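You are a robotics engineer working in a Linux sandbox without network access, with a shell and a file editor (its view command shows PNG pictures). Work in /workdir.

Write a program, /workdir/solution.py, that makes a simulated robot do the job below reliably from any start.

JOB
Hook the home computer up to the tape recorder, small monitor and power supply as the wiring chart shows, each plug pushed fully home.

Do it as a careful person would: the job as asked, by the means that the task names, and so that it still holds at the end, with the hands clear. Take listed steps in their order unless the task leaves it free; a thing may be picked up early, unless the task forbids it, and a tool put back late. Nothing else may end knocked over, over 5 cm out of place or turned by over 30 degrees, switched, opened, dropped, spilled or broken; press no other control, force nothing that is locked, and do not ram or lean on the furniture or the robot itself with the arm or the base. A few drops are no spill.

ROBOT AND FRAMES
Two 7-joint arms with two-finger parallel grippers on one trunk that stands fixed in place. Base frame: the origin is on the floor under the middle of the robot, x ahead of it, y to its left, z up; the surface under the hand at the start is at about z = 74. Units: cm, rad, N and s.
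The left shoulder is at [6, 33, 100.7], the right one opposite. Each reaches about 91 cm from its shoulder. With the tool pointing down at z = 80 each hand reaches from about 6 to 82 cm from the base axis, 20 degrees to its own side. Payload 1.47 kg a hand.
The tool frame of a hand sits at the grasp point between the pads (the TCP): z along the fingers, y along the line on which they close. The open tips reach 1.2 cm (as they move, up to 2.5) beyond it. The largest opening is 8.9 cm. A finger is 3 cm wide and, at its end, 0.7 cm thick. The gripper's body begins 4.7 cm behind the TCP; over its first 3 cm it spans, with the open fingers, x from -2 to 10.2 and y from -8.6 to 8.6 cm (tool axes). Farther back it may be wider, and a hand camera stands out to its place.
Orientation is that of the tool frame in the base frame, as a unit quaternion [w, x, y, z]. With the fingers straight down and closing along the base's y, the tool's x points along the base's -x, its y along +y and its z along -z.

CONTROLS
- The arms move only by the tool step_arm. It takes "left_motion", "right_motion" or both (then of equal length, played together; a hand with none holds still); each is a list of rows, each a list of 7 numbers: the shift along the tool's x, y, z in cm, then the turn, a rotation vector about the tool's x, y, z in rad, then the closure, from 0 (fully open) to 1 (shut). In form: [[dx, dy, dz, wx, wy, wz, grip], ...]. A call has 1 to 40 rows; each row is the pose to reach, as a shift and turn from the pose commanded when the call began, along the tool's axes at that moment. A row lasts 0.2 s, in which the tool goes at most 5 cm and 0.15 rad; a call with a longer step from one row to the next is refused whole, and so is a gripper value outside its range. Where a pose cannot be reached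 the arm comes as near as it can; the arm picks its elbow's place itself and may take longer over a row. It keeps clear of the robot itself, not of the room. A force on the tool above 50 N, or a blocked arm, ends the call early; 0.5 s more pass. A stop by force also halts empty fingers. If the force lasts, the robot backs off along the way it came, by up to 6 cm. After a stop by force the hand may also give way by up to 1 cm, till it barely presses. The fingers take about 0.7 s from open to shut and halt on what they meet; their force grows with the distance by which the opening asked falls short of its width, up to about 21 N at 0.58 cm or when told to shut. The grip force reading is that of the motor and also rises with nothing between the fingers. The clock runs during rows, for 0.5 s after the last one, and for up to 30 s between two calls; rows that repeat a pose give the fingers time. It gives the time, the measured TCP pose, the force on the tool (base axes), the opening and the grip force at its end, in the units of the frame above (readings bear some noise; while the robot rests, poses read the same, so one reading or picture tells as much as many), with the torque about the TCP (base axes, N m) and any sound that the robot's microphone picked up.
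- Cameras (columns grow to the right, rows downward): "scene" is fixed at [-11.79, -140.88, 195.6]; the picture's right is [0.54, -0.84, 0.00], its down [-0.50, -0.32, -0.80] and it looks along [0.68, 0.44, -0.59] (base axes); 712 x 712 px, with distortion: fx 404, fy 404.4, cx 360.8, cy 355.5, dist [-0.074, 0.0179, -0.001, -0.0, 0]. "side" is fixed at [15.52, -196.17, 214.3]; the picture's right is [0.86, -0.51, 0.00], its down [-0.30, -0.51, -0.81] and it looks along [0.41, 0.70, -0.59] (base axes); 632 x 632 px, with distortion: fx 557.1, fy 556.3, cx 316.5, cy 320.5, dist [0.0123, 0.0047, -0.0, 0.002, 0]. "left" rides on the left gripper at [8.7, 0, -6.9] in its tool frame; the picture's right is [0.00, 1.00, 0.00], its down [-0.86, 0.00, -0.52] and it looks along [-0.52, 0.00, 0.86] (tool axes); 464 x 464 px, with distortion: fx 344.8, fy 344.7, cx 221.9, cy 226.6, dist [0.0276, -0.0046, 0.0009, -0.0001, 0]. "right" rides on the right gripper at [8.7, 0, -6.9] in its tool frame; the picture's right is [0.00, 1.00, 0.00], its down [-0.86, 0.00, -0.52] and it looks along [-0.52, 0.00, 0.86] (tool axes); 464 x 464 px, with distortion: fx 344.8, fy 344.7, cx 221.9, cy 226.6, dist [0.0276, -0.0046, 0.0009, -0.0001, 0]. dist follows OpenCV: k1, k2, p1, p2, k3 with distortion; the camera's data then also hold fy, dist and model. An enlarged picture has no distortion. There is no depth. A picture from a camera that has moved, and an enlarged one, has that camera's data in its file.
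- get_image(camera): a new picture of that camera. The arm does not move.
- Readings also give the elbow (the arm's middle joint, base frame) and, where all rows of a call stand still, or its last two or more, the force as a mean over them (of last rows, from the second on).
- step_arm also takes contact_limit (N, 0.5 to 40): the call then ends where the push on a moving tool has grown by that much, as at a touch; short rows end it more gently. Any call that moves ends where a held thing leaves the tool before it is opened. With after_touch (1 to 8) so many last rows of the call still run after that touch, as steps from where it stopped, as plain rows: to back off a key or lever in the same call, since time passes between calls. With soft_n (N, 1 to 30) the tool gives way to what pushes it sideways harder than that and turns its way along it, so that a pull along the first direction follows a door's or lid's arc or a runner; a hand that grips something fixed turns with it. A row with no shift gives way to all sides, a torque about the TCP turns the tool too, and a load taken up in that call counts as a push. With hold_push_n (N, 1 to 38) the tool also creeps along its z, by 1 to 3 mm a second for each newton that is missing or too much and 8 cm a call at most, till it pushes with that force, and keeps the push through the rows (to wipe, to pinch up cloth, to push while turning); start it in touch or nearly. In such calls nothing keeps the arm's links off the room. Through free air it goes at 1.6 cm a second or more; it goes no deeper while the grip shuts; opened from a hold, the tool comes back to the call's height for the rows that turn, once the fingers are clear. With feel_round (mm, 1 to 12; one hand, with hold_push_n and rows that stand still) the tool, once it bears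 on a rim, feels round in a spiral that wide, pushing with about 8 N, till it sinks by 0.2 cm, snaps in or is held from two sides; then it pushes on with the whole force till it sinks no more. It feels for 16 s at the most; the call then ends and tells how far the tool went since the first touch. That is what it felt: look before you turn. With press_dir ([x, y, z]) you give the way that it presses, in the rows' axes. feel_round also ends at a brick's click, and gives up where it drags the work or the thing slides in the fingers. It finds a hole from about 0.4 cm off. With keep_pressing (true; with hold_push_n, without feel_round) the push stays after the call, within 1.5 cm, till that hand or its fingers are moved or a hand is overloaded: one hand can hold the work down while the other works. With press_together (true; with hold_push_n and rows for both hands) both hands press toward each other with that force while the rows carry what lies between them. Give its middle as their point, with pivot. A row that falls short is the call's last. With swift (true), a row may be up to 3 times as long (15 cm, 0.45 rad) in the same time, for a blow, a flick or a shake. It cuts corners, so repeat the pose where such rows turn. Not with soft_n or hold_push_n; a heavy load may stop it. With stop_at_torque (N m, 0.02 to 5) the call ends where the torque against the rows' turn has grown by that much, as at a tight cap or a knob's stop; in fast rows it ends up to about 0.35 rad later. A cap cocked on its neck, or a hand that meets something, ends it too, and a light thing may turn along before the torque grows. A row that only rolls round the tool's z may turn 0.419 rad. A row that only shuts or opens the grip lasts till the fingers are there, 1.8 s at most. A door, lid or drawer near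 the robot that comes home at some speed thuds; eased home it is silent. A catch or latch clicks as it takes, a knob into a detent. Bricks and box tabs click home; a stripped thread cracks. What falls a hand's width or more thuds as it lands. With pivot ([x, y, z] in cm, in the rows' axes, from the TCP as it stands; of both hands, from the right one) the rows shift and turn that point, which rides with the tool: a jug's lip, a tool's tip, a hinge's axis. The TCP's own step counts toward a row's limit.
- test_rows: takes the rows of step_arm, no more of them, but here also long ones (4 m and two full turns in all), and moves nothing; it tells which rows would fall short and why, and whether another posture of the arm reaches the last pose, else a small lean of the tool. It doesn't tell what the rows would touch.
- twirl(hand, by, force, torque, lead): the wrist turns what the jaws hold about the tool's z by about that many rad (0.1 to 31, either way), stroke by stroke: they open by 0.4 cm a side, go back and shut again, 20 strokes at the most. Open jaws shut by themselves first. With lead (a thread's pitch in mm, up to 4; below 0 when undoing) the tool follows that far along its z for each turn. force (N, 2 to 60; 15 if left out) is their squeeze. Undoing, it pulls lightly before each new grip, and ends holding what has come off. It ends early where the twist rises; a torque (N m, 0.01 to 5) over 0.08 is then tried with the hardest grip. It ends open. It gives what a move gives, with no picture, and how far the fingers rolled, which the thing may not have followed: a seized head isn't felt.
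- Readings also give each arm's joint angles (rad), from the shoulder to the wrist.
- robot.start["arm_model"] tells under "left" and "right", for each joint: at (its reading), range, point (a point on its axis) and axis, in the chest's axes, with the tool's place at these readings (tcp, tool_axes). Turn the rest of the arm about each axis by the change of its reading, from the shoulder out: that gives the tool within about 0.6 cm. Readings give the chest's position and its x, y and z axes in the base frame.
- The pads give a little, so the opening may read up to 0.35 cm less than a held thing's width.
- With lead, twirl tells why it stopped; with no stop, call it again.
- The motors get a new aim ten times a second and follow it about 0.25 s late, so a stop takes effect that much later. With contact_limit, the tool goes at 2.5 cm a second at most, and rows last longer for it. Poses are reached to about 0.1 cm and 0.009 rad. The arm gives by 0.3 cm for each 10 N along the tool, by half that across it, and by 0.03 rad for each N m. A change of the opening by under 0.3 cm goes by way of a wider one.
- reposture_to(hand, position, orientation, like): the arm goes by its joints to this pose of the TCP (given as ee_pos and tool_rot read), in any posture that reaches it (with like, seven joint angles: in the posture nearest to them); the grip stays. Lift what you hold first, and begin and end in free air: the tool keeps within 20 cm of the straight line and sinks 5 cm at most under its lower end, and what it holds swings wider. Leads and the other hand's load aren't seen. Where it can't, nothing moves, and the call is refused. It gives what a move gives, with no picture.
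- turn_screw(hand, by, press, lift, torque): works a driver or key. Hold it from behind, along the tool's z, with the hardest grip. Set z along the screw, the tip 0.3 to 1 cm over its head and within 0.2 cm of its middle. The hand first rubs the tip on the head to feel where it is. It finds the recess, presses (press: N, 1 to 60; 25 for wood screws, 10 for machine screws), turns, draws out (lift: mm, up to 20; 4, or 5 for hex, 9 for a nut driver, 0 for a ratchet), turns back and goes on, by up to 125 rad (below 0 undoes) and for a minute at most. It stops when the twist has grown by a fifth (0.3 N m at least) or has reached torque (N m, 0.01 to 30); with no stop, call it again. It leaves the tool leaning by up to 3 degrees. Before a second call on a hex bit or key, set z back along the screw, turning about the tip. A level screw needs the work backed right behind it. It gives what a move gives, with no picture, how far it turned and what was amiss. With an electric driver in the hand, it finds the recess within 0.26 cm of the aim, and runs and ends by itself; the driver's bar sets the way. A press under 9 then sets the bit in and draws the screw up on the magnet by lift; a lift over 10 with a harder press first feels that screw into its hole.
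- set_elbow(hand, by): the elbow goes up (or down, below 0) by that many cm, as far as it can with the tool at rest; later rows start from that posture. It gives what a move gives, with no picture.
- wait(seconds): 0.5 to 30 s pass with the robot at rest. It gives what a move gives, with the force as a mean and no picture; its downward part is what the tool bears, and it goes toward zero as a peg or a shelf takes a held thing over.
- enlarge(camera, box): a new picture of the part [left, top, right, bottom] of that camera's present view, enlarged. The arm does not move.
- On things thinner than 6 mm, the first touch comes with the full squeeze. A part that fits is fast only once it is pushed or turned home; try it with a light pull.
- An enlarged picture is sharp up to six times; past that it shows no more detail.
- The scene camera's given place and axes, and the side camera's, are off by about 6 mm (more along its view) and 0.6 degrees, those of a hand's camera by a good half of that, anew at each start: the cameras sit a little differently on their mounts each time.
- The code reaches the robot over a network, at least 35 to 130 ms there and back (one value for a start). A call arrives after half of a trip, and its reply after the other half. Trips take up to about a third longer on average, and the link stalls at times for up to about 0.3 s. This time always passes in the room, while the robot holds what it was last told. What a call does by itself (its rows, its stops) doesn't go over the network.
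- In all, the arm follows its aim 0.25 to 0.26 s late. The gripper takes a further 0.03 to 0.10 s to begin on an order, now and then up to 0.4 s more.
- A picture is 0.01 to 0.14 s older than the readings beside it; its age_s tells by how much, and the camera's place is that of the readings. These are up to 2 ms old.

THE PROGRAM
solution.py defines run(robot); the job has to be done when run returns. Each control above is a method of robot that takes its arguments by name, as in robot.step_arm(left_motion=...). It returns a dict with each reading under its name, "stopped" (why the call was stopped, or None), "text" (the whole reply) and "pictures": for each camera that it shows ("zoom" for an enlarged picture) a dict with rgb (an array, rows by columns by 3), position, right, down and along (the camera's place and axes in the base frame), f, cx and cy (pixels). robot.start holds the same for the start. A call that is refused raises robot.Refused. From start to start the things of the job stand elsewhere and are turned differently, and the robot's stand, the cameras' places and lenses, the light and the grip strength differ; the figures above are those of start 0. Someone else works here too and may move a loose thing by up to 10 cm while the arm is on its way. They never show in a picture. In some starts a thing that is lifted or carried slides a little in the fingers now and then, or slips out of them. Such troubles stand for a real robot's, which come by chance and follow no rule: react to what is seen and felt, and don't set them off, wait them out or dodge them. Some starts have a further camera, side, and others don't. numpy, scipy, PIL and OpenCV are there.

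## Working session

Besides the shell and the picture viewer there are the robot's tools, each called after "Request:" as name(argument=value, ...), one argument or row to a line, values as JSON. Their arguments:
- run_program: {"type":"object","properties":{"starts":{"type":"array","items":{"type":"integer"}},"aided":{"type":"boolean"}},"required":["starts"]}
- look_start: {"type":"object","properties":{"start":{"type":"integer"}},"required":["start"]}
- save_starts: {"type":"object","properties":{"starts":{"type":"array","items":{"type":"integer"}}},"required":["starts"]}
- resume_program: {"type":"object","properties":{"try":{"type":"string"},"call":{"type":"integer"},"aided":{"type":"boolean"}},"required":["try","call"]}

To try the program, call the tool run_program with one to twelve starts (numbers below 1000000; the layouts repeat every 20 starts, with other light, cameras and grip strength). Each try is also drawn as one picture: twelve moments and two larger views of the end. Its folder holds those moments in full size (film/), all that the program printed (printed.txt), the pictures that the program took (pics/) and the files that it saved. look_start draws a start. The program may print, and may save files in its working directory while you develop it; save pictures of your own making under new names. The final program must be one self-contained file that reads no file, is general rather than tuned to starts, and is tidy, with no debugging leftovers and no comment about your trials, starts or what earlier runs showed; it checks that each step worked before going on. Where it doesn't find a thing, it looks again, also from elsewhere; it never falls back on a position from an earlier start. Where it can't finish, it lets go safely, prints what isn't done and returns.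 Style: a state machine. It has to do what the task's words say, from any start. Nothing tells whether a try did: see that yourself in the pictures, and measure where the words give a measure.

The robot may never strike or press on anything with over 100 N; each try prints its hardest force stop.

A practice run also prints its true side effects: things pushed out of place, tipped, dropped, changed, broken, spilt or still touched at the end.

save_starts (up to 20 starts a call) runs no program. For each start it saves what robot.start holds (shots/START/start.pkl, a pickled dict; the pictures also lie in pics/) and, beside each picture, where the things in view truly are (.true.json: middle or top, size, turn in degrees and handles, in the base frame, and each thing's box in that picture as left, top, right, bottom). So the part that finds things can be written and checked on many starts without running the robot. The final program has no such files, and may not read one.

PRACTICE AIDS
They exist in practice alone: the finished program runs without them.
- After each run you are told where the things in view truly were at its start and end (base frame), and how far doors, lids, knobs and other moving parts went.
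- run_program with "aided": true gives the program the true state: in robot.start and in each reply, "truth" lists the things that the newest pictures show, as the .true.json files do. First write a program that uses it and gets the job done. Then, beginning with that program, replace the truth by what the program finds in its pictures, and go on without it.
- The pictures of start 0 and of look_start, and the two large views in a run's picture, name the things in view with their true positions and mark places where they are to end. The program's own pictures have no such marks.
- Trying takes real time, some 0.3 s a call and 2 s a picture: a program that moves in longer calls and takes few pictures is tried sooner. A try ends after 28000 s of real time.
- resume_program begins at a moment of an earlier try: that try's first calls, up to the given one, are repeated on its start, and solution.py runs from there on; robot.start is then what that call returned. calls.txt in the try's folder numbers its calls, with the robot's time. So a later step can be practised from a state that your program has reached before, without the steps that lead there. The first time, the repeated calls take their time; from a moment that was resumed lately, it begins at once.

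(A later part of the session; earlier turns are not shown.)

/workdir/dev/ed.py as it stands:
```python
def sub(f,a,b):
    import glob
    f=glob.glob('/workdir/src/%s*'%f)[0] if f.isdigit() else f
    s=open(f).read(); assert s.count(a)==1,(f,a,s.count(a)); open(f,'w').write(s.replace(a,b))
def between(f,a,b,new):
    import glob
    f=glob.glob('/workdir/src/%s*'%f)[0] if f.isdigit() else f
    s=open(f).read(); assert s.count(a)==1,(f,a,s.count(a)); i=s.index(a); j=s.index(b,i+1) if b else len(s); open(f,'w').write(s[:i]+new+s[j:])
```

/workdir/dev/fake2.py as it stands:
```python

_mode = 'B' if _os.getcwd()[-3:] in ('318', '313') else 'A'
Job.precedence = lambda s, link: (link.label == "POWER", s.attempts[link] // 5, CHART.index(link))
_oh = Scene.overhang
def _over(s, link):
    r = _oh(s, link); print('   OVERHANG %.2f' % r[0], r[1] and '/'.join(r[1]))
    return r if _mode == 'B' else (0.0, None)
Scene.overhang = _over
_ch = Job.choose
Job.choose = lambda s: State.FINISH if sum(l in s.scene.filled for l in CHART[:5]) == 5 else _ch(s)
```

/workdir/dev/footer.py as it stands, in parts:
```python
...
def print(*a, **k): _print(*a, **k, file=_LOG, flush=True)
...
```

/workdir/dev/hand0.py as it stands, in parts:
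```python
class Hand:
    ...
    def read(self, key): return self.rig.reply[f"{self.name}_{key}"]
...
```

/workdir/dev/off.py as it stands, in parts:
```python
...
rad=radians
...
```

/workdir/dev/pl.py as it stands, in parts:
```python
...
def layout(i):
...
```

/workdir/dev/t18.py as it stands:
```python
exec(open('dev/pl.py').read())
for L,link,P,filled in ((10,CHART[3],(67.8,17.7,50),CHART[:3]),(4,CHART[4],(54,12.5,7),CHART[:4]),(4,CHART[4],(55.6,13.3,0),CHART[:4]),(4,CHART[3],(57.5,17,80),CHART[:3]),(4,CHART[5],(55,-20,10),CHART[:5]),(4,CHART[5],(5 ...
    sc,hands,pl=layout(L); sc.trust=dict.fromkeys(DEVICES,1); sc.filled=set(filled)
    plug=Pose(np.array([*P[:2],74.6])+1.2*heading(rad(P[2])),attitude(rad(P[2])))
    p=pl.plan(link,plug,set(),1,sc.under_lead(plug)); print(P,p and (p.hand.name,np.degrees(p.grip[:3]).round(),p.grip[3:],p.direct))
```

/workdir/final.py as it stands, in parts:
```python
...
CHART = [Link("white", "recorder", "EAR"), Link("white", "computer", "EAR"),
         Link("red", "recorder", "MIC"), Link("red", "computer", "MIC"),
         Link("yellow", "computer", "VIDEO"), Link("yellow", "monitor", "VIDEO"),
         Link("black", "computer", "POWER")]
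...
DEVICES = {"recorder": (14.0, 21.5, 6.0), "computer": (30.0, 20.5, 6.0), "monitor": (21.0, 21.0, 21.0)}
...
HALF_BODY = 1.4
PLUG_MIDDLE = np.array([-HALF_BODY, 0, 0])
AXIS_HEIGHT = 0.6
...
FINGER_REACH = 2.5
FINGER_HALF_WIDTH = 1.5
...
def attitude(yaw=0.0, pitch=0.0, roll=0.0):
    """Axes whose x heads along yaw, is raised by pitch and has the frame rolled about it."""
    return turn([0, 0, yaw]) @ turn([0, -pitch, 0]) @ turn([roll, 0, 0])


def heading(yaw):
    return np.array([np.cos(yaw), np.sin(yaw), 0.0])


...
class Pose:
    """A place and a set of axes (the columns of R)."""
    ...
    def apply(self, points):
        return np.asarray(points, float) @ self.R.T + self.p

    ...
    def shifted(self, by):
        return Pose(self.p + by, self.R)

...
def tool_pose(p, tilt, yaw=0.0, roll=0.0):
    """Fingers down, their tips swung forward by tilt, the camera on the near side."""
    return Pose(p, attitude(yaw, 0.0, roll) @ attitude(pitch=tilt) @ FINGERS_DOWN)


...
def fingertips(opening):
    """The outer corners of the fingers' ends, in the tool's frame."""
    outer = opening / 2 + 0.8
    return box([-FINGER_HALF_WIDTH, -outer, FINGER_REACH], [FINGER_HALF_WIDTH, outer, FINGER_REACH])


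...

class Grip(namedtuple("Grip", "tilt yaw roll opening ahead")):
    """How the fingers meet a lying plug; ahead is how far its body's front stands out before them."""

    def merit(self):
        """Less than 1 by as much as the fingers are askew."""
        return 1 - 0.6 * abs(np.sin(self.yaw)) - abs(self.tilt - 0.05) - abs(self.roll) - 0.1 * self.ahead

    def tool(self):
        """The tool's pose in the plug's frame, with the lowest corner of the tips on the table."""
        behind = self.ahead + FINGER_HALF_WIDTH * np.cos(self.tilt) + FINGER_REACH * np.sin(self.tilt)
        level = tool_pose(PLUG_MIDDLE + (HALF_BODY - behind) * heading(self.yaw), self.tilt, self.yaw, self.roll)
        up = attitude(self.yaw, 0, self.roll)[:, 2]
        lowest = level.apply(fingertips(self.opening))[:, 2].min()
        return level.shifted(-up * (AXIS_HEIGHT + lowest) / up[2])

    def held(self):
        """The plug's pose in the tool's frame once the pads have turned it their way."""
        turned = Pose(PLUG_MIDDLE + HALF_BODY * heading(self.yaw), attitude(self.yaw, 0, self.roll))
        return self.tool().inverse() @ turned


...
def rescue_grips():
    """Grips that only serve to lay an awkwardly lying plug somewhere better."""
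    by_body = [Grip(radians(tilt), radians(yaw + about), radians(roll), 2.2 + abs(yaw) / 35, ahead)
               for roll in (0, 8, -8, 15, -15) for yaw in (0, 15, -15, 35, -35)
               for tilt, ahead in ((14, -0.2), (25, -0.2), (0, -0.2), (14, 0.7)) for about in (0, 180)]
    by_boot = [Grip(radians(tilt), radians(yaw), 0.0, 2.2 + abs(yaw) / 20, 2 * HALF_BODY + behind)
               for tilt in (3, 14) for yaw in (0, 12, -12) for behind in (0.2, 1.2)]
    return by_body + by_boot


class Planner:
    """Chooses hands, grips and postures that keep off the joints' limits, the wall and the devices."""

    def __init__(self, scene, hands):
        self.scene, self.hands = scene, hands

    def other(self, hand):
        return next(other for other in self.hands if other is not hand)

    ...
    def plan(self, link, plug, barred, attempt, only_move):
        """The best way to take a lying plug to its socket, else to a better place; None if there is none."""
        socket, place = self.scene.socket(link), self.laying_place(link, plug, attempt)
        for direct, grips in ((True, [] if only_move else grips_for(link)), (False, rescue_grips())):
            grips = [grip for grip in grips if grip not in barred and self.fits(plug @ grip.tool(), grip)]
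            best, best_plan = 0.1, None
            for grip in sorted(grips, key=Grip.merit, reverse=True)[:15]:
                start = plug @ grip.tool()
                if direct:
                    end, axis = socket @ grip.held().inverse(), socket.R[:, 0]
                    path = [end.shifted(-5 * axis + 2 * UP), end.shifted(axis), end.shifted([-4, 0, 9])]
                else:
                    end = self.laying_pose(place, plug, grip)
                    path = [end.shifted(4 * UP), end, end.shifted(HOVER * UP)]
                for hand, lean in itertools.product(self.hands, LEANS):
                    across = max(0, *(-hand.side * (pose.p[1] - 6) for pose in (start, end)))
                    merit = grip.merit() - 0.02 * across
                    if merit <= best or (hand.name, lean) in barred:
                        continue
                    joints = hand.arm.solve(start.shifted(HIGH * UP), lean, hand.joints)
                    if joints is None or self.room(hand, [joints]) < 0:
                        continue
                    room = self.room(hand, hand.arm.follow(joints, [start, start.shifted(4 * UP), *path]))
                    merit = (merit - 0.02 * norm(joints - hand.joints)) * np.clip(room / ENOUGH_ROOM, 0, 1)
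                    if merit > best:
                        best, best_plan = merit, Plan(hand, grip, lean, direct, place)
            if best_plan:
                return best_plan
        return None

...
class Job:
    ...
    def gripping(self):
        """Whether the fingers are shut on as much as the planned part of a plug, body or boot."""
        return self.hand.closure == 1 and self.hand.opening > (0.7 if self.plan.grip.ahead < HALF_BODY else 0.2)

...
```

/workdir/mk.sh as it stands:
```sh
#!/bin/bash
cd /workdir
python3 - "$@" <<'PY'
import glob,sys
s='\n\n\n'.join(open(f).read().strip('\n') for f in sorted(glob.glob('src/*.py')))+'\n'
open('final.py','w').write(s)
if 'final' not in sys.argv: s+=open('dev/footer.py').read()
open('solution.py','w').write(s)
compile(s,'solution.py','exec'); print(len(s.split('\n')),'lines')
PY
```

```bash
cd /workdir; python3 dev/seq.py '021*' | cut -c1-200; grep -h "plan .*False" runs/021*/log.txt | cut -c1-120
```

```text
021_start310 ST.+
  whi/com/EAR@48:a.agciPrvOK.
  red/rec/MIC@81:a.(noplan).S.agci(hold12.7/0.18)L.
  red/com/MIC@155:S.(resc)agL.agciPrvOK.++
  red/rec/MIC@304:a.agciPrvOKZ END calls 344 rt 1457
021_start324 ST.+
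  whi/com/EAR@49:a.agciPrvOK.(resc)
  red/rec/MIC@81:agL.agciPrvOK.(resc)
  red/com/MIC@124:ag.S.(resc)agL.agcL.agcL.S.(resc)agL.
  yel/com/VID@219:a(ref).agciPrvOK.
  yel/mon/VID@250:a.agciPrvOK.
  red/com/MIC@282:S.(resc)agL.(resc)agL.S.(resc)agL.agciPr DEV ABORTZ END calls 406 rt 1681
021_start330 ST.+
  whi/com/EAR@49:a.agciPrvOK.
  red/rec/MIC@85:a.agciPrvOK.(resc)
  red/com/MIC@124:a.(resc)agL.agciPrvOK.
  yel/com/VID@171:agciPrvOKZ END calls 212 rt 887
021_start344 ST.+
  whi/com/EAR@58:a.agciPrvOK.(resc)
  red/rec/MIC@90:agL.agciPrvOK.(resc)
  red/com/MIC@134:ag.S.(resc)agL.(resc)agL.(resc)agL.S.(resc)agL.
  yel/com/VID@208:a(ref).agciPrvOK.
  yel/mon/VID@239:a.agciPrvOK.
  red/com/MIC@274:agciPrvOKZ END calls 308 rt 1189
   plan 2.9s ('left', array([  3., -12.,   0.]), (2.8000000000000003, 4.0), -12, False)
   plan 0.5s ('left', array([0., 0., 8.]), (2.2, -0.2), -55, False)
   plan 0.5s ('left', array([14.,  0.,  0.]), (2.2, 0.7), -65, False)
   plan 5.8s ('left', array([ 14., -15.,   0.]), (2.6285714285714286, 0.7), -65, False)
   plan 3.8s ('left', array([14.,  0., -8.]), (2.2, 0.7), -65, False)
   plan 3.3s ('left', array([14.,  0.,  0.]), (2.2, 0.7), -65, False)
   plan 4.1s ('left', array([ 14.,   0., -15.]), (2.2, 0.7), -55, False)
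   plan 4.9s ('right', array([3., 0., 0.]), (2.2, 3.0), 40, False)
   plan 2.9s ('left', array([0., 0., 8.]), (2.2, -0.2), -12, False)
   plan 2.7s ('left', array([  3., -12.,   0.]), (2.8000000000000003, 4.0), -12, False)
   plan 0.5s ('left', array([ 0.,  0., 15.]), (2.2, -0.2), -65, False)
   plan 0.5s ('left', array([14.,  0.,  0.]), (2.2, 0.7), -65, False)
   plan 0.5s ('left', array([14.,  0.,  0.]), (2.2, -0.2), -65, False)
   plan 0.4s ('left', array([14.,  0.,  0.]), (2.2, -0.2), -65, False)
   plan 0.5s ('left', array([0., 0., 0.]), (2.2, -0.2), -65, False)
   plan 0.8s ('left', array([14.,  0.,  0.]), (2.2, 0.7), -65, False)
```

```bash
cd /workdir; grep -v "track\|calib\|devices" runs/021_start310/log.txt | awk '/APPROACH red\/recorder/{c++} /GRASP red\/recorder/{exit} c>=1' | grep -v "plugs [0-9.s]* \(black\|white\|yellow\)" | cut -c1-190 | head -24; grep -B6 -A6 REFUSED runs/021_start344/log.txt | grep -v plugs | cut -c1-300
```

```text
APPROACH red/recorder/MIC call 81 t 153 rt 310
   #82 step l 7 p [63.85 20.44 89.93] F [ 0.6 -0.5 -0.3] w 2.56/0  
   #83 repo l [-2.1 -0.9  1.6  1.9  0.9  1.3  2.5] p [56.6  41.16 92.53] F [0.1 0.8 0.6] w 2.56/0  
   #84 step l 4 p [56.61 41.33 85.55] F [-0.1  0.   0.4] w 2.56/0  
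   plugs 0.6s red [59.09 42.61 74.6 ] 65.1 (err [-0.12  0.07  0.  ] 0.1) q1.65; [64.67 19.09 74.6 ] 12.3 (err [-1.91  3.54  0.  ] -43.7) q1.25; [68.17 18.   74.6 ] 53.1 (err [-0.86  0.03  0.
CHOOSE red/recorder/MIC call 85 t 164 rt 324
   OVERHANG 0.00 yellow/monitor/VIDEO
   plan 11.1s None
CHOOSE red/recorder/MIC call 85 t 164 rt 335
   OVERHANG 0.00 yellow/monitor/VIDEO
SURVEY red/recorder/MIC call 85 t 164 rt 335
   #86 step l 6 p [53.59 41.34 89.99] F [ 0.5 -0.4 -0.4] w 2.56/0  
   #87 repo l [-1.4 -1.   1.   2.3  0.9  1.4  2.4] p [ 45.55  32.94 100.  ] F [ 0.1 -0.8 -0.4] w 2.56/0  
   #88 step l 4 p [ 45.55  32.97 100.  ] F [-0.5  0.   0. ] w 8.86/0  
   wall [50.2 50.7 50.6]
   plugs 1.6s red [59.08 42.72 74.6 ] 66.3 (err [-0.02  0.13  0.  ] 1.3) q1.43; [68.17 18.   74.6 ] 53.1 (err [-0.86  0.03  0.  ] -2.9) q1.09
   #92 repo r [ 1.7 -0.2 -1.   2.1 -0.3  1.  -2.3] p [45.36 -4.92 99.95] F [-0.7  0.1 -0.2] w 0.02/23  
   #93 step r 4 p [ 45.38  -4.98 100.03] F [-0.6 -0.5  0.7] w 8.89/0  
   wall [50.2 50.7 50.6]
   plugs 4.0s red [59.08 42.72 74.6 ] 66.3 (err [-0.02  0.13  0.  ] 1.3) q1.43; [68.5  18.29 74.6 ] 49.0 (err [-0.43 -0.09  0.  ] -7.0) q1.12
   #97 repo r [ 1.3 -0.7 -0.9  2.3 -0.7  1.2 -2.4] p [ 45.49 -24.97 100.04] F [ 0.   0.  -0.1] w 8.89/0  
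   wall [50.2 50.7 50.6]
   plugs 2.4s red [59.08 42.72 74.6 ] 66.3 (err [-0.02  0.13  0.  ] 1.3) q1.43; [68.5  18.29 74.6 ] 49.0 (err [-0.43 -0.09  0.  ] -7.0) q1.12
   #101 repo l [-1.5 -0.8  1.2  2.1  0.7  1.6  2.5] p [ 45.37  32.87 100.03] F [-0.6 -0.2 -0.3] w 8.86/0  
CHOOSE red/computer/MIC call 208 t 416 rt 852
   OVERHANG 0.00 red/computer/MIC
   plan 1.7s ('right', array([3., 0., 0.]), (2.5, 0.35), 40, True)
APPROACH yellow/computer/VIDEO call 208 t 416 rt 854
   #209 repo l [-1.  -1.   0.5  2.4  0.5  1.6  2.3] p [ 32.04  34.36 108.04] F [ 1.1 -0.3  0. ] w 2.26/0  
   #210 step r 4 p [ 32.02 -34.01 108.  ] F [-0.5 -0.2 -0.1] w 2.49/0  
   REFUSED reposture_to it found no way there; nothing moved
CHOOSE yellow/computer/VIDEO call 211 t 424 rt 863
   OVERHANG 0.00 red/computer/MIC
   plan 1.7s ('right', array([3., 0., 0.]), (2.5, 0.35), 25, True)
APPROACH yellow/computer/VIDEO call 211 t 424 rt 865
   #212 repo r [-2.  -0.8  2.5  1.1  0.4  1.3 -2.3] p [53.69 12.84 92.59] F [-0.4  0.1  1.1] w 2.49/0  
   #213 step r 4 p [53.61 12.77 85.54] F [-0.6  0.2  0. ] w 2.49/0  
```

```bash
cd /workdir; export OMP_NUM_THREADS=1 OPENBLAS_NUM_THREADS=1; cat > dev/t19.py <<'E'
exec(open('dev/pl.py').read())
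L=int(sys.argv[1]); sc,hands,pl=layout(L); sc.trust=dict.fromkeys(DEVICES,1); sc.filled={CHART[0]}; link=CHART[2]
F=sc.devices['recorder'].p[0]; print('layout',L,'face %.0f'%F,'yaw -120..120')
for dx in (6,12):
  for y in (38,42,44.5):
    row=''
    for yw in range(-120,121,20):
        plug=Pose(np.array([F-dx,y,74.6])+1.4*heading(rad(yw)),attitude(rad(yw)))
        p=pl.plan(link,plug,set(),1,False); row+=' .' if p is None else ' D' if p.direct else ' r'
    print('%2d %.1f'%(dx,y),row,flush=True)
E
(python3 dev/t19.py 10 > view/m10.txt &  python3 dev/t19.py 2 > view/m2.txt; wait); cat view/m10.txt view/m2.txt
```

```text
layout 10 face 69 yaw -120..120
 6 38.0  r r r D D D D D D r r r r
 6 42.0  r r r r D D D D D D . r r
 6 44.5  r r r r r r r D D D . . r
12 38.0  r r D D D D D D D D r r r
12 42.0  r r r r D D D D D D r r r
12 44.5  r r r r r r r D D D r . r
layout 2 face 49 yaw -120..120
 6 38.0  r r r D D D D D D D r r r
 6 42.0  r r r r D D D D D D r r r
 6 44.5  r r r r r r r D D D r . r
12 38.0  r r D D D D D D D D r r r
12 42.0  r r r r D D D D D D r r r
12 44.5  r r r r r r r D D D D . r
```

```bash
cd /workdir; export OMP_NUM_THREADS=1 OPENBLAS_NUM_THREADS=1; python3 - <<'E'
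exec(open('dev/ed.py').read())
between('80','class Grip(','    def held(self):','''class Grip(namedtuple("Grip", "tilt yaw roll opening ahead tail", defaults=[0.0])):
    """How the fingers meet a lying plug.

    ahead is how far the body's front stands out before them; tail moves the grip that far back
    along the plug, onto its boot and lead.
    """

    def merit(self):
        """Less than 1 by as much as the fingers are askew or off the body."""
        askew = 0.6 * abs(np.sin(self.yaw)) + abs(self.tilt - 0.05) + abs(self.roll)
        return 1 - askew - 0.1 * (self.ahead + self.tail)

    def tool(self):
        """The tool's pose in the plug's frame, with the lowest corner of the tips on the table."""
        behind = self.ahead + FINGER_HALF_WIDTH * np.cos(self.tilt) + FINGER_REACH * np.sin(self.tilt)
        place = PLUG_MIDDLE - [self.tail, 0, 0] + (HALF_BODY - behind) * heading(self.yaw)
        level, up = tool_pose(place, self.tilt, self.yaw, self.roll), attitude(self.yaw, 0, self.roll)[:, 2]
        lowest = level.apply(fingertips(self.opening))[:, 2].min()
        return level.shifted(-up * (AXIS_HEIGHT + lowest) / up[2])

''')
between('80','    by_boot = [','    return by_body','''    by_boot = [Grip(radians(tilt), radians(yaw), 0.0, 2.2 + abs(yaw) / 35, 0.0, tail)
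               for tilt in (3, 14) for yaw in (0, 15, -15, 35, -35) for tail in (3.0, 4.0)]
''')
sub('90','(0.7 if self.plan.grip.ahead < HALF_BODY else 0.2)','(0.2 if self.plan.grip.tail else 0.7)')
E
python3 dev/t18.py; sed -i 's/range(-120,121,20)/range(50,121,10)/; s/yaw -120..120/yaw 50..120/' dev/t19.py; (python3 dev/t19.py 10 > view/m10.txt &  python3 dev/t19.py 2 > view/m2.txt; wait); cat view/m10.txt view/m2.txt
```

```text
(67.8, 17.7, 50) ('left', array([  3., -35.,   0.]), (3.2, 0.0, 4.0), False)
(54, 12.5, 7) ('right', array([14.,  0.,  0.]), (2.2, 0.7, 0.0), False)
(55.6, 13.3, 0) ('left', array([3., 0., 0.]), (2.2, 0.0, 3.0), False)
(57.5, 17, 80) None
(55, -20, 10) ('right', array([21.,  0.,  0.]), (2.5, 0.25, 0.0), True)
(56, -20, -70) None
layout 10 face 69 yaw 50..120
 6 38.0  D r . r r r r r
 6 42.0  D D r . . r r r
 6 44.5  D D . . . . . r
12 38.0  D D . r r r r r
12 42.0  D D . r . r r r
12 44.5  D D r r r . . r
layout 2 face 49 yaw 50..120
 6 38.0  D D r r r r r r
 6 42.0  D D D r r r r r
 6 44.5  D D D r . . . r
12 38.0  D D . r r r r r
12 42.0  D D D r r r r r
12 44.5  D D D D . . . r
```

```bash
cd /workdir; export OMP_NUM_THREADS=1 OPENBLAS_NUM_THREADS=1; python3 - <<'E'
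exec(open('dev/ed.py').read())
sub('80','class Planner:','''def shortlist(grips):
    """The best few of these grips for each heading of the hand, the best first."""
    ranked = sorted(grips, key=Grip.merit, reverse=True)
    return [grip for k, grip in enumerate(ranked) if sum(better.yaw == grip.yaw for better in ranked[:k]) < 6]


class Planner:''')
sub('80','in sorted(grips, key=Grip.merit, reverse=True)[:15]:','in shortlist(grips):')
E
time (python3 dev/t19.py 10 > view/m10.txt &  python3 dev/t19.py 2 > view/m2.txt; wait); cat view/m10.txt view/m2.txt
```

```text
layout 10 face 69 yaw 50..120
 6 38.0  D r r r r r r r
 6 42.0  D D r . . r r r
 6 44.5  D D r . . . . r
12 38.0  D D r r r r r r
12 42.0  D D r r . r r r
12 44.5  D D r . . . . r
layout 2 face 49 yaw 50..120
 6 38.0  D D r r r r r r
 6 42.0  D D D r r r r r
 6 44.5  D D D r . . . r
12 38.0  D D r r r r r r
12 42.0  D D D r r r r r
12 44.5  D D D D . . . r
real	3m55.462s
user	5m4.717s
sys	0m0.645s
```

```bash
cd /workdir; export OMP_NUM_THREADS=1 OPENBLAS_NUM_THREADS=1; python3 - <<'E'
exec(open('dev/ed.py').read())
sub('80','best, best_plan = 0.1, None','best, best_plan = 0.1 if direct else 0.02, None')
E
sed -i 's/range(50,121,10)/range(80,111,10)/; s/yaw 50..120/yaw 80..110/; s/(38,42,44.5)/(42,44.5)/' dev/t19.py; time (python3 dev/t19.py 10 > view/m10.txt &  python3 dev/t19.py 2 > view/m2.txt; wait); cat view/m10.txt view/m2.txt; ./mk.sh final; awk 'length>120' final.py; diff final_v016.py final.py | grep -c '^[<>]'
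```

```text
layout 10 face 69 yaw 80..110
 6 42.0  . . r r
 6 44.5  . . . .
12 42.0  r . r r
12 44.5  r . . .
layout 2 face 49 yaw 80..110
 6 42.0  r r r r
 6 44.5  r r . .
12 42.0  r r r r
12 44.5  D . . .
1651 lines
130
real	1m17.063s
user	2m7.573s
sys	0m0.347s
```

```bash
cd /workdir; diff final_v016.py final.py | grep '^>' | cut -c3-; cmp final.py solution.py && cp final.py final_v022.py
```

```text
import copy
import statistics
    def without(self, corners):
        """A copy of the view in which the convex body with these corners is covered."""
        view = copy.copy(self)
        view.clear = self.clear.copy()
        view.cover(corners)
        return view

    width, depth, height = DEVICES["recorder"]
    view = view.without(recorder.apply(box([-0.5, -width / 2 - 0.5, 0], [depth + 0.5, width / 2 + 0.5, height + 1])))
    xs, ys = recorder.p[0] + np.arange(-18, 24, 0.5), recorder.p[1] + np.arange(11, 30, 0.1)
    steady = np.array([np.percentile(row[seen], 15) if seen.sum() > 30 else 0 for row, seen in zip(strength, shown)])
DEEP_SHADE = 0.35


        self.table, self.walls_seen = table, []
        if self.walls_seen:
            return statistics.median(self.walls_seen)
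        wall = find_wall(view, self.devices["recorder"]) if "recorder" in self.devices else None
        if wall is not None:
            self.walls_seen.append(wall)
    def shade(self, link, plug):
        """From 0 to 1: how squarely a lead in this link's socket hangs over a lying plug."""
        x, y, _ = self.socket(link).inverse().apply(plug.apply(PLUG_MIDDLE))
        return max(0, 1 - abs(y) / 5) * np.clip(1 + x / 22, 0, 1)

        """How squarely this link's lead would hang over a loose plug of another, and the link of that plug."""
            return 1.0, None
        others = [(self.plug_for(other), other) for colour in PINS if colour != link.colour
                  for other in self.empty_links(colour)]
        return max(((self.shade(link, plug), other) for plug, other in others if plug), default=(0.0, None))

    def under_lead(self, plug):
        return any(self.shade(link, plug) > DEEP_SHADE for link in self.filled)
class Grip(namedtuple("Grip", "tilt yaw roll opening ahead tail", defaults=[0.0])):
    """How the fingers meet a lying plug.

    ahead is how far the body's front stands out before them; tail moves the grip that far back
    along the plug, onto its boot and lead.
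    """
        """Less than 1 by as much as the fingers are askew or off the body."""
        askew = 0.6 * abs(np.sin(self.yaw)) + abs(self.tilt - 0.05) + abs(self.roll)
        return 1 - askew - 0.1 * (self.ahead + self.tail)
        place = PLUG_MIDDLE - [self.tail, 0, 0] + (HALF_BODY - behind) * heading(self.yaw)
        level, up = tool_pose(place, self.tilt, self.yaw, self.roll), attitude(self.yaw, 0, self.roll)[:, 2]
    by_body = [Grip(radians(tilt), radians(yaw + about), radians(roll), 2.2 + abs(yaw) / 35, ahead)
               for roll in (0, 8, -8, 15, -15) for yaw in (0, 15, -15, 35, -35)
               for tilt, ahead in ((14, -0.2), (25, -0.2), (0, -0.2), (14, 0.7)) for about in (0, 180)]
    by_boot = [Grip(radians(tilt), radians(yaw), 0.0, 2.2 + abs(yaw) / 35, 0.0, tail)
               for tilt in (3, 14) for yaw in (0, 15, -15, 35, -35) for tail in (3.0, 4.0)]
    return by_body + by_boot


def shortlist(grips):
    """The best few of these grips for each heading of the hand, the best first."""
    ranked = sorted(grips, key=Grip.merit, reverse=True)
    return [grip for k, grip in enumerate(ranked) if sum(better.yaw == grip.yaw for better in ranked[:k]) < 6]
    def plan(self, link, plug, barred, attempt, only_move):
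        for direct, grips in ((True, [] if only_move else grips_for(link)), (False, rescue_grips())):
            best, best_plan = 0.1 if direct else 0.02, None
            for grip in shortlist(grips):
SHEDDING_TURNS = [(0, 0), (0, 0), (35, 0), (25, 20), (25, -20)]
        """Whether the fingers are shut on as much as the planned part of a plug, body or boot."""
        return self.hand.closure == 1 and self.hand.opening > (0.2 if self.plan.grip.tail else 0.7)
        """Draw a low hand up and back from the devices; if a lead has caught on a finger, tip it off."""
        start, missing = hand.aim, self.scene.table + HIGH - 1 - hand.aim.p[2]
        if missing <= 0:
            return
        lifted = start.shifted(min(missing, 5) * UP)
        top = start.shifted([-3 if start.p[0] > 36 else 0, 0, missing + 1])
        for tilt, roll in SHEDDING_TURNS:
            turned = attitude(0, radians(tilt), radians(roll)) @ start.R
            hand.move(lifted, Pose(lifted.p, turned), Pose(top.p, turned), top, stride=2.0, guard=SNAG_FORCE)
            if not self.readings["stopped"]:
                return
                self.scene.empty_links(link.colour).index(link), int(10 * self.scene.overhang(link)[0]))
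        """Take the next link of the chart and the loose plug that suits it, and plan how to join them.

        A plug over which a lead hangs, or is about to hang, is first moved before its own socket.
        """
        link = min(links, key=self.precedence)
        shade, beneath = self.scene.overhang(link)
        in_the_way = beneath in links and shade > DEEP_SHADE and self.attempts[beneath] < ATTEMPTS_IN_A_ROW
        link = self.link = beneath if in_the_way else link
        plan = self.plug and self.planner.plan(link, self.plug, barred, self.attempts[link],
                                               only_move=in_the_way or self.scene.under_lead(self.plug))
            lift = 0.6 if self.scene.under_lead(self.plug) else 4.5 if self.holding else 1.5
            lifted = back.shifted((goal.p[2] + lift - back.p[2]) * UP)
            moved = hand.move(back, lifted, goal.shifted(lift * UP), goal.shifted(0.6 * UP),
                              stride=1.0, guard=SNAG_FORCE)
```

```bash
cd /workdir; sed -i "s/^_mode = .*/_mode = 'B'/" dev/fake2.py; ./mk.sh; cat dev/fake2.py >> solution.py; rm -f runs/021*/v*.pkl
```

```text
1751 lines
```

Request:
run_program(
  starts=[304,350],
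  aided=true,
)

```text
start 304: the program ran to its end; ended at 411 s after 210 calls; force stops 0; side effects: none; picture: runs/022_start304/film.png
truly, at the start (base frame, cm): white lead middle [38.1, 18.8, 74.3]; white plug middle [46.4, 24.5, 74.6], turned -92.0 degrees; white plug middle [46.0, 12.5, 74.6], turned -92.0 degrees; red lead middle [45.4, 33.3, 74.3]; red plug middle [55.9, 44.1, 74.6], turned -95.0 degrees; red plug middle [53.8, 20.7, 74.6], turned -95.0 degrees; yellow lead middle [39.9, -0.9, 74.3]; yellow plug middle [54.1, 12.6, 74.6], turned -108.0 degrees; yellow plug middle [44.8, -16.9, 74.6], turned -108.0 degrees; black lead middle [47.4, -8.0, 74.4]; black plug middle [51.4, 0.5, 74.6], turned -90.0 degrees; tape recorder middle [69.3, 34.5, 77.3], turned -90.0 degrees; home computer middle [69.0, 10.2, 77.5], turned -92.0 degrees; power supply middle [70.5, -11.5, 78.5], turned -90.0 degrees; small monitor middle [68.6, -28.2, 84.5], turned -91.0 degrees
truly, at the end (base frame, cm): white lead middle [49.5, 26.3, 75.9]; white plug middle [57.9, 21.1, 77.0], turned -92.0 degrees; red lead middle [48.1, 26.0, 75.4]; red plug middle [57.7, 14.1, 77.0], turned -92.0 degrees; yellow lead middle [40.9, -5.0, 74.8]; yellow plug middle [57.3, 7.1, 77.0], turned -92.0 degrees; yellow plug middle [44.7, -16.8, 74.6], turned -88.0 degrees; black lead middle [47.4, -8.0, 74.4]; black plug middle [51.4, 0.5, 74.6], turned -90.0 degrees; home computer middle [69.0, 10.2, 77.5], turned -92.0 degrees; power supply middle [70.5, -11.5, 78.5], turned -90.0 degrees; tape recorder middle [69.3, 34.5, 77.3], turned -90.0 degrees; small monitor middle [68.6, -28.2, 84.5], turned -91.0 degrees; wiring chart middle [97.5, 9.4, 87.3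], turned -79.0 degrees
home 5 attempts 8 calls 210

start 350: the program ran to its end; ended at 490 s after 227 calls; force stops 0; side effects: none; picture: runs/022_start350/film.png
truly, at the start (base frame, cm): white lead middle [50.5, 31.9, 74.4]; white plug middle [60.1, 35.0, 74.6], turned -106.0 degrees; white plug middle [56.7, 24.5, 74.6], turned -104.0 degrees; red lead middle [51.4, 28.0, 74.4]; red plug middle [57.4, 41.4, 74.6], turned -81.0 degrees; red plug middle [63.7, 18.8, 74.6], turned -78.0 degrees; yellow lead middle [42.5, -6.6, 74.2]; yellow plug middle [49.7, 10.2, 74.6], turned -81.0 degrees; yellow plug middle [54.7, -20.4, 74.6], turned -81.0 degrees; black lead middle [56.6, -8.3, 74.4]; black plug middle [60.5, 0.3, 74.6], turned -89.0 degrees; tape recorder middle [79.3, 34.5, 77.3], turned -90.0 degrees
truly, at the end (base frame, cm): white lead middle [59.8, 26.0, 75.6]; white plug middle [67.3, 31.5, 77.0], turned -90.0 degrees; white plug middle [68.3, 20.5, 77.0], turned -90.0 degrees; red lead middle [58.8, 24.8, 75.5]; red plug middle [67.3, 37.5, 77.0], turned -90.0 degrees; red plug middle [68.3, 13.5, 77.0], turned -90.0 degrees; yellow lead middle [51.8, -5.9, 74.7]; yellow plug middle [68.1, 6.5, 76.9], turned -90.0 degrees; yellow plug middle [54.8, -20.5, 74.6], turned -87.0 degrees; black lead middle [56.6, -8.3, 74.4]; black plug middle [60.5, 0.3, 74.6], turned -89.0 degrees; home computer middle [79.8, 10.0, 77.5], turned -90.0 degrees; power supply middle [79.8, -11.4, 78.5], turned -89.0 degrees; tape recorder middle [79.3, 34.5, 77.3], turned -90.0 degrees; small monitor middle [77.4, -28.5, 84.5], turned -94.0 degrees; wiring chart middle [106.4, 7.1, 87.3], turned -100.0 degrees
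home 5 attempts 9 calls 227
```

```bash
cd /workdir; python3 dev/seq.py '022*' | cut -c1-200; grep -h "^   wall" runs/022_start304/log.txt | tail -1
```

```text
022_start304 ST.+(resc)
  red/com/MIC@50:agL.+(resc)
  red/rec/MIC@95:a.agciPrvOK.(resc)
  yel/com/VID@132:agL.+
  yel/com/VID@177:agciPrvOKZ END calls 210 rt 707
022_start350 ST.+(resc)
  red/com/MIC@50:agL.+
  red/rec/MIC@95:a.(resc)agL.a.S.agciPrvOK.+
  yel/com/VID@196:agciPrvOKZ END calls 227 rt 797
   wall [50.1 50.6]
```

```bash
cd /workdir; ./mk.sh final; cmp solution.py final_v022.py && md5sum solution.py; rm -f runs/022*/v*.pkl
```

```text
1651 lines
5defc596d8edcde6f8b03d2ec2d7d01c  solution.py
```

Request:
run_program(
  starts=[404,407,408,409,410,411,412],
)

```text
start 404: the program ran to its end; ended at 503 s after 278 calls; force stops 0; side effects: none; picture: runs/023_start404/film.png
truly, at the start (base frame, cm): white lead middle [38.1, 18.8, 74.3]; white plug middle [46.4, 24.5, 74.6], turned -92.0 degrees; white plug middle [46.0, 12.5, 74.6], turned -92.0 degrees; red lead middle [45.4, 33.3, 74.3]; red plug middle [55.9, 44.1, 74.6], turned -95.0 degrees; red plug middle [53.8, 20.7, 74.6], turned -95.0 degrees; yellow lead middle [39.9, -0.9, 74.3]; yellow plug middle [54.1, 12.6, 74.6], turned -108.0 degrees; yellow plug middle [44.8, -16.9, 74.6], turned -108.0 degrees; black lead middle [47.4, -8.0, 74.4]; black plug middle [51.4, 0.5, 74.6], turned -90.0 degrees; tape recorder middle [69.3, 34.5, 77.3], turned -90.0 degrees; home computer middle [69.0, 10.2, 77.5], turned -92.0 degrees; power supply middle [70.5, -11.5, 78.5], turned -90.0 degrees; small monitor middle [68.6, -28.2, 84.5], turned -91.0 degrees
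truly, at the end (base frame, cm): white lead middle [49.5, 26.4, 76.0]; white plug middle [57.3, 31.5, 77.0], turned -90.0 degrees; white plug middle [57.9, 21.1, 77.0], turned -92.0 degrees; red lead middle [48.1, 26.0, 75.4]; red plug middle [57.4, 37.5, 77.0], turned -90.0 degrees; red plug middle [57.7, 14.1, 77.0], turned -92.0 degrees; yellow lead middle [47.1, -8.9, 75.1]; yellow plug middle [57.2, 7.1, 77.0], turned -92.0 degrees; yellow plug middle [57.0, -21.8, 76.9], turned -91.0 degrees; black lead middle [49.5, -7.2, 75.1]; black plug middle [57.0, 0.1, 77.0], turned -92.0 degrees; tape recorder middle [69.3, 34.5, 77.3], turned -90.0 degrees; power supply middle [70.5, -11.5, 78.5], turned -90.0 degrees; home computer middle [69.0, 10.2, 77.5], turned -92.0 degrees; small monitor middle [68.6, -28.2, 84.5], turned -91.0 degrees
The white plug is in the recorder's EAR socket.
The red plug is in the recorder's MIC socket.
The yellow plug is in the computer's VIDEO socket.
The yellow plug is in the monitor's VIDEO socket.
The red plug is in the computer's MIC socket.
The white plug is in the computer's EAR socket.
The black plug is in the computer's POWER socket.
All plugs are home.

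start 407: the program ran to its end; ended at 488 s after 275 calls; force stops 0; side effects: none; picture: runs/023_start407/film.png
truly, at the start (base frame, cm): white lead middle [33.1, 17.5, 74.4]; white plug middle [40.5, 24.3, 74.6], turned -85.0 degrees; white plug middle [41.8, 12.3, 74.6], turned -84.0 degrees; red lead middle [31.5, 28.5, 74.3]; red plug middle [41.8, 39.6, 74.6], turned -94.0 degrees; red plug middle [40.2, 16.1, 74.6], turned -93.0 degrees; yellow lead middle [23.7, -7.9, 74.3]; yellow plug middle [32.0, 8.4, 74.6], turned -84.0 degrees; yellow plug middle [35.0, -22.4, 74.6], turned -84.0 degrees; black lead middle [34.8, -8.3, 74.4]; black plug middle [38.7, 0.1, 74.6], turned -90.0 degrees; power supply middle [57.9, -11.8, 78.5], turned -90.0 degrees; small monitor middle [57.7, -29.7, 84.5], turned -96.0 degrees; home computer middle [59.7, 9.7, 77.5], turned -90.0 degrees; tape recorder middle [59.3, 34.5, 77.3], turned -90.0 degrees
truly, at the end (base frame, cm): white lead middle [39.7, 25.6, 76.0]; white plug middle [47.4, 31.5, 77.0], turned -90.0 degrees; white plug middle [48.3, 20.2, 77.0], turned -90.0 degrees; red lead middle [38.7, 25.3, 75.4]; red plug middle [47.3, 37.5, 77.0], turned -90.0 degrees; red plug middle [48.3, 13.2, 77.0], turned -90.0 degrees; yellow lead middle [37.0, -7.2, 75.3]; yellow plug middle [48.1, 6.2, 77.0], turned -90.0 degrees; yellow plug middle [46.7, -22.3, 76.9], turned -96.0 degrees; black lead middle [38.6, -7.5, 75.0]; black plug middle [48.1, -0.8, 77.0], turned -90.0 degrees; power supply middle [57.9, -11.8, 78.5], turned -90.0 degrees; tape recorder middle [59.3, 34.5, 77.3], turned -90.0 degrees; small monitor middle [57.7, -29.7, 84.5], turned -96.0 degrees; home computer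 middle [59.8, 9.7, 77.5], turned -90.0 degrees
The white plug is in the recorder's EAR socket.
The red plug is in the recorder's MIC socket.
The yellow plug is in the computer's VIDEO socket.
The yellow plug is in the monitor's VIDEO socket.
The white plug is in the computer's EAR socket.
The red plug is in the computer's MIC socket.
The black plug is in the computer's POWER socket.
All plugs are home.

start 408: the program ran to its end; ended at 464 s after 258 calls; force stops 0; side effects: none; picture: runs/023_start408/film.png
truly, at the start (base frame, cm): white lead middle [32.5, 25.6, 74.3]; white plug middle [38.3, 33.9, 74.6], turned -71.0 degrees; white plug middle [42.1, 22.6, 74.6], turned -71.0 degrees; red lead middle [29.7, 25.1, 74.3]; red plug middle [37.1, 38.2, 74.6], turned -80.0 degrees; red plug middle [41.1, 15.1, 74.6], turned -80.0 degrees; yellow lead middle [24.4, -1.2, 74.3]; yellow plug middle [38.2, 10.9, 74.6], turned -106.0 degrees; yellow plug middle [29.5, -18.8, 74.6], turned -106.0 degrees; black lead middle [35.0, -7.2, 74.4]; black plug middle [39.4, 1.1, 74.6], turned -93.0 degrees; tape recorder middle [59.3, 34.5, 77.3], turned -90.0 degrees; power supply middle [57.9, -12.0, 78.5], turned -93.0 degrees; home computer middle [59.5, 10.0, 77.5], turned -90.0 degrees; small monitor middle [58.5, -28.8, 84.5], turned -89.0 degrees
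truly, at the end (base frame, cm): white lead middle [39.6, 25.9, 76.1]; white plug middle [47.3, 31.5, 77.0], turned -90.0 degrees; white plug middle [48.2, 20.6, 77.0], turned -90.0 degrees; red lead middle [38.5, 25.5, 75.4]; red plug middle [47.3, 37.5, 77.0], turned -90.0 degrees; red plug middle [48.1, 13.6, 77.0], turned -90.0 degrees; yellow lead middle [37.1, -7.9, 75.4]; yellow plug middle [47.9, 6.6, 77.0], turned -90.0 degrees; yellow plug middle [46.6, -22.8, 76.9], turned -89.0 degrees; black lead middle [38.4, -7.1, 74.9]; black plug middle [47.8, -0.5, 77.0], turned -90.0 degrees; power supply middle [57.9, -12.0, 78.5], turned -93.0 degrees; tape recorder middle [59.3, 34.5, 77.3], turned -90.0 degrees; home computer middle [59.5, 10.0, 77.5], turned -90.0 degrees; small monitor middle [58.5, -28.8, 84.5], turned -89.0 degrees
The white plug is in the recorder's EAR socket.
The white plug is in the computer's EAR socket.
The red plug is in the recorder's MIC socket.
The yellow plug is in the computer's VIDEO socket.
The red plug is in the computer's MIC socket.
The yellow plug is in the monitor's VIDEO socket.
The black plug is in the computer's POWER socket.
All plugs are home.

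start 409: the program ran to its end; ended at 494 s after 259 calls; force stops 0; side effects: none; picture: runs/023_start409/film.png
truly, at the start (base frame, cm): white lead middle [50.6, 26.8, 74.3]; white plug middle [58.6, 32.9, 74.6], turned -89.0 degrees; white plug middle [58.8, 20.9, 74.6], turned -89.0 degrees; red lead middle [44.9, 22.1, 74.3]; red plug middle [49.5, 36.4, 74.6], turned -69.0 degrees; red plug middle [58.0, 14.5, 74.6], turned -69.0 degrees; yellow lead middle [46.9, -10.7, 74.3]; yellow plug middle [55.8, 5.3, 74.6], turned -87.0 degrees; yellow plug middle [57.7, -25.6, 74.6], turned -87.0 degrees; black lead middle [54.7, -8.6, 74.4]; black plug middle [58.5, 0.0, 74.6], turned -89.0 degrees; small monitor middle [76.0, -30.1, 84.5], turned -99.0 degrees; power supply middle [77.9, -11.6, 78.5], turned -89.0 degrees
truly, at the end (base frame, cm): white lead middle [59.4, 25.3, 76.1]; white plug middle [66.9, 30.7, 77.0], turned -89.0 degrees; white plug middle [68.3, 20.5, 77.0], turned -90.0 degrees; red lead middle [58.1, 24.9, 75.4]; red plug middle [66.8, 36.7, 77.0], turned -89.0 degrees; red plug middle [68.3, 13.5, 77.0], turned -90.0 degrees; yellow lead middle [56.3, -6.8, 75.3]; yellow plug middle [68.1, 6.5, 77.0], turned -90.0 degrees; yellow plug middle [65.4, -22.1, 77.0], turned -99.0 degrees; black lead middle [58.6, -7.1, 75.0]; black plug middle [68.1, -0.5, 77.0], turned -91.0 degrees; power supply middle [77.9, -11.6, 78.5], turned -89.0 degrees; tape recorder middle [78.8, 33.9, 77.3], turned -89.0 degrees; small monitor middle [76.0, -30.1, 84.5], turned -99.0 degrees; home computer middle [79.8, 10.0, 77.5], turned -90.0 degrees
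The white plug is in the recorder's EAR socket.
The white plug is in the computer's EAR socket.
The red plug is in the recorder's MIC socket.
The red plug is in the computer's MIC socket.
The yellow plug is in the computer's VIDEO socket.
The yellow plug is in the monitor's VIDEO socket.
The black plug is in the computer's POWER socket.
All plugs are home.

start 410: the program ran to its end; ended at 513 s after 270 calls; force stops 0; side effects: none; picture: runs/023_start410/film.png
truly, at the start (base frame, cm): white lead middle [50.5, 31.9, 74.4]; white plug middle [60.1, 35.0, 74.6], turned -106.0 degrees; white plug middle [56.7, 24.5, 74.6], turned -104.0 degrees; red lead middle [51.4, 28.0, 74.4]; red plug middle [57.4, 41.4, 74.6], turned -81.0 degrees; red plug middle [63.7, 18.8, 74.6], turned -78.0 degrees; yellow lead middle [42.5, -6.6, 74.2]; yellow plug middle [49.7, 10.2, 74.6], turned -81.0 degrees; yellow plug middle [54.7, -20.4, 74.6], turned -81.0 degrees; black lead middle [56.6, -8.3, 74.4]; black plug middle [60.5, 0.3, 74.6], turned -89.0 degrees; small monitor middle [77.4, -28.5, 84.5], turned -94.0 degrees; power supply middle [79.8, -11.4, 78.5], turned -89.0 degrees; tape recorder middle [79.3, 34.5, 77.3], turned -90.0 degrees
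truly, at the end (base frame, cm): white lead middle [59.8, 26.2, 75.6]; white plug middle [67.3, 31.5, 77.0], turned -90.0 degrees; white plug middle [68.3, 20.5, 77.0], turned -90.0 degrees; red lead middle [58.8, 24.7, 75.5]; red plug middle [67.3, 37.5, 77.0], turned -90.0 degrees; red plug middle [68.3, 13.5, 77.0], turned -90.0 degrees; yellow lead middle [56.6, -7.0, 75.1]; yellow plug middle [68.1, 6.5, 76.9], turned -90.0 degrees; yellow plug middle [66.1, -21.6, 76.9], turned -93.0 degrees; black lead middle [59.6, -7.5, 75.0]; black plug middle [68.1, -0.5, 77.0], turned -90.0 degrees; tape recorder middle [79.3, 34.5, 77.3], turned -90.0 degrees; power supply middle [79.8, -11.4, 78.5], turned -89.0 degrees; small monitor middle [77.4, -28.5, 84.5], turned -94.0 degrees; home computer middle [79.8, 10.0, 77.5], turned -90.0 degrees
The white plug is in the recorder's EAR socket.
The red plug is in the recorder's MIC socket.
The white plug is in the computer's EAR socket.
The red plug is in the computer's MIC socket.
The yellow plug is in the computer's VIDEO socket.
The yellow plug is in the monitor's VIDEO socket.
The black plug is in the computer's POWER socket.
All plugs are home.

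start 411: the program ran to its end; ended at 492 s after 253 calls; force stops 0; side effects: none; picture: runs/023_start411/film.png
truly, at the start (base frame, cm): white lead middle [50.3, 28.5, 74.3]; white plug middle [57.0, 36.1, 74.6], turned -78.0 degrees; white plug middle [59.5, 24.4, 74.6], turned -78.0 degrees; red lead middle [45.3, 26.8, 74.3]; red plug middle [50.2, 41.1, 74.6], turned -70.0 degrees; red plug middle [58.3, 19.1, 74.6], turned -70.0 degrees; yellow lead middle [44.4, -4.9, 74.3]; yellow plug middle [54.7, 10.3, 74.6], turned -92.0 degrees; yellow plug middle [53.9, -20.7, 74.6], turned -92.0 degrees; black lead middle [57.4, -8.0, 74.4]; black plug middle [61.4, 0.5, 74.6], turned -90.0 degrees; small monitor middle [74.7, -28.4, 84.5], turned -92.0 degrees; tape recorder middle [79.3, 34.5, 77.3], turned -90.0 degrees; power supply middle [80.5, -11.5, 78.5], turned -90.0 degrees
truly, at the end (base frame, cm): white lead middle [59.7, 25.8, 76.1]; white plug middle [67.3, 31.5, 77.0], turned -90.0 degrees; white plug middle [68.3, 20.5, 77.0], turned -90.0 degrees; red lead middle [58.6, 25.4, 75.4]; red plug middle [67.3, 37.5, 77.0], turned -90.0 degrees; red plug middle [68.3, 13.5, 77.0], turned -90.0 degrees; yellow lead middle [55.3, -6.8, 75.1]; yellow plug middle [68.1, 6.5, 76.9], turned -90.0 degrees; yellow plug middle [63.2, -21.8, 76.9], turned -92.0 degrees; black lead middle [60.0, -7.5, 75.0]; black plug middle [68.1, -0.5, 77.0], turned -90.0 degrees; small monitor middle [74.7, -28.4, 84.5], turned -92.0 degrees; tape recorder middle [79.3, 34.5, 77.3], turned -90.0 degrees; power supply middle [80.5, -11.5, 78.5], turned -90.0 degrees; home computer middle [79.8, 10.0, 77.5], turned -90.0 degrees
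The white plug is in the recorder's EAR socket.
The red plug is in the recorder's MIC socket.
The yellow plug is in the computer's VIDEO socket.
The red plug is in the computer's MIC socket.
The white plug is in the computer's EAR socket.
The yellow plug is in the monitor's VIDEO socket.
The black plug is in the computer's POWER socket.
All plugs are home.

start 412: the program ran to its end; ended at 466 s after 267 calls; force stops 0; side effects: none; picture: runs/023_start412/film.png
truly, at the start (base frame, cm): white lead middle [33.5, 25.9, 74.3]; white plug middle [41.3, 32.3, 74.6], turned -87.0 degrees; white plug middle [41.9, 20.3, 74.6], turned -87.0 degrees; red lead middle [28.9, 33.1, 74.3]; red plug middle [42.6, 39.3, 74.6], turned -116.0 degrees; red plug middle [32.3, 18.3, 74.6], turned -116.0 degrees; yellow lead middle [31.3, -7.3, 74.3]; yellow plug middle [43.3, 6.5, 74.6], turned -99.0 degrees; yellow plug middle [38.7, -24.2, 74.6], turned -99.0 degrees; black lead middle [37.4, -8.0, 74.4]; black plug middle [41.4, 0.5, 74.6], turned -90.0 degrees; small monitor middle [55.1, -27.6, 84.5], turned -90.0 degrees; tape recorder middle [59.0, 33.8, 77.3], turned -89.0 degrees; power supply middle [60.5, -11.5, 78.5], turned -90.0 degrees; home computer middle [59.8, 10.0, 77.5], turned -90.0 degrees
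truly, at the end (base frame, cm): white lead middle [39.6, 25.3, 75.9]; white plug middle [47.3, 30.6, 77.0], turned -89.0 degrees; white plug middle [48.3, 20.5, 77.0], turned -90.0 degrees; red lead middle [38.3, 24.8, 75.4]; red plug middle [47.2, 36.6, 77.0], turned -89.0 degrees; red plug middle [48.3, 13.5, 77.0], turned -90.0 degrees; yellow lead middle [35.4, -6.8, 75.2]; yellow plug middle [48.1, 6.5, 77.0], turned -90.0 degrees; yellow plug middle [43.4, -21.4, 77.0], turned -90.0 degrees; black lead middle [40.0, -7.5, 74.9]; black plug middle [48.1, -0.5, 76.9], turned -90.0 degrees; tape recorder middle [59.2, 33.8, 77.3], turned -89.0 degrees; small monitor middle [55.1, -27.6, 84.5], turned -90.0 degrees; power supply middle [60.5, -11.5, 78.5], turned -90.0 degrees; home computer middle [59.8, 10.0, 77.5], turned -90.0 degrees
The white plug is in the recorder's EAR socket.
The red plug is in the recorder's MIC socket.
The red plug is in the computer's MIC socket.
The white plug is in the computer's EAR socket.
The yellow plug is in the computer's VIDEO socket.
The yellow plug is in the monitor's VIDEO socket.
The black plug is in the computer's POWER socket.
All plugs are home.
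```

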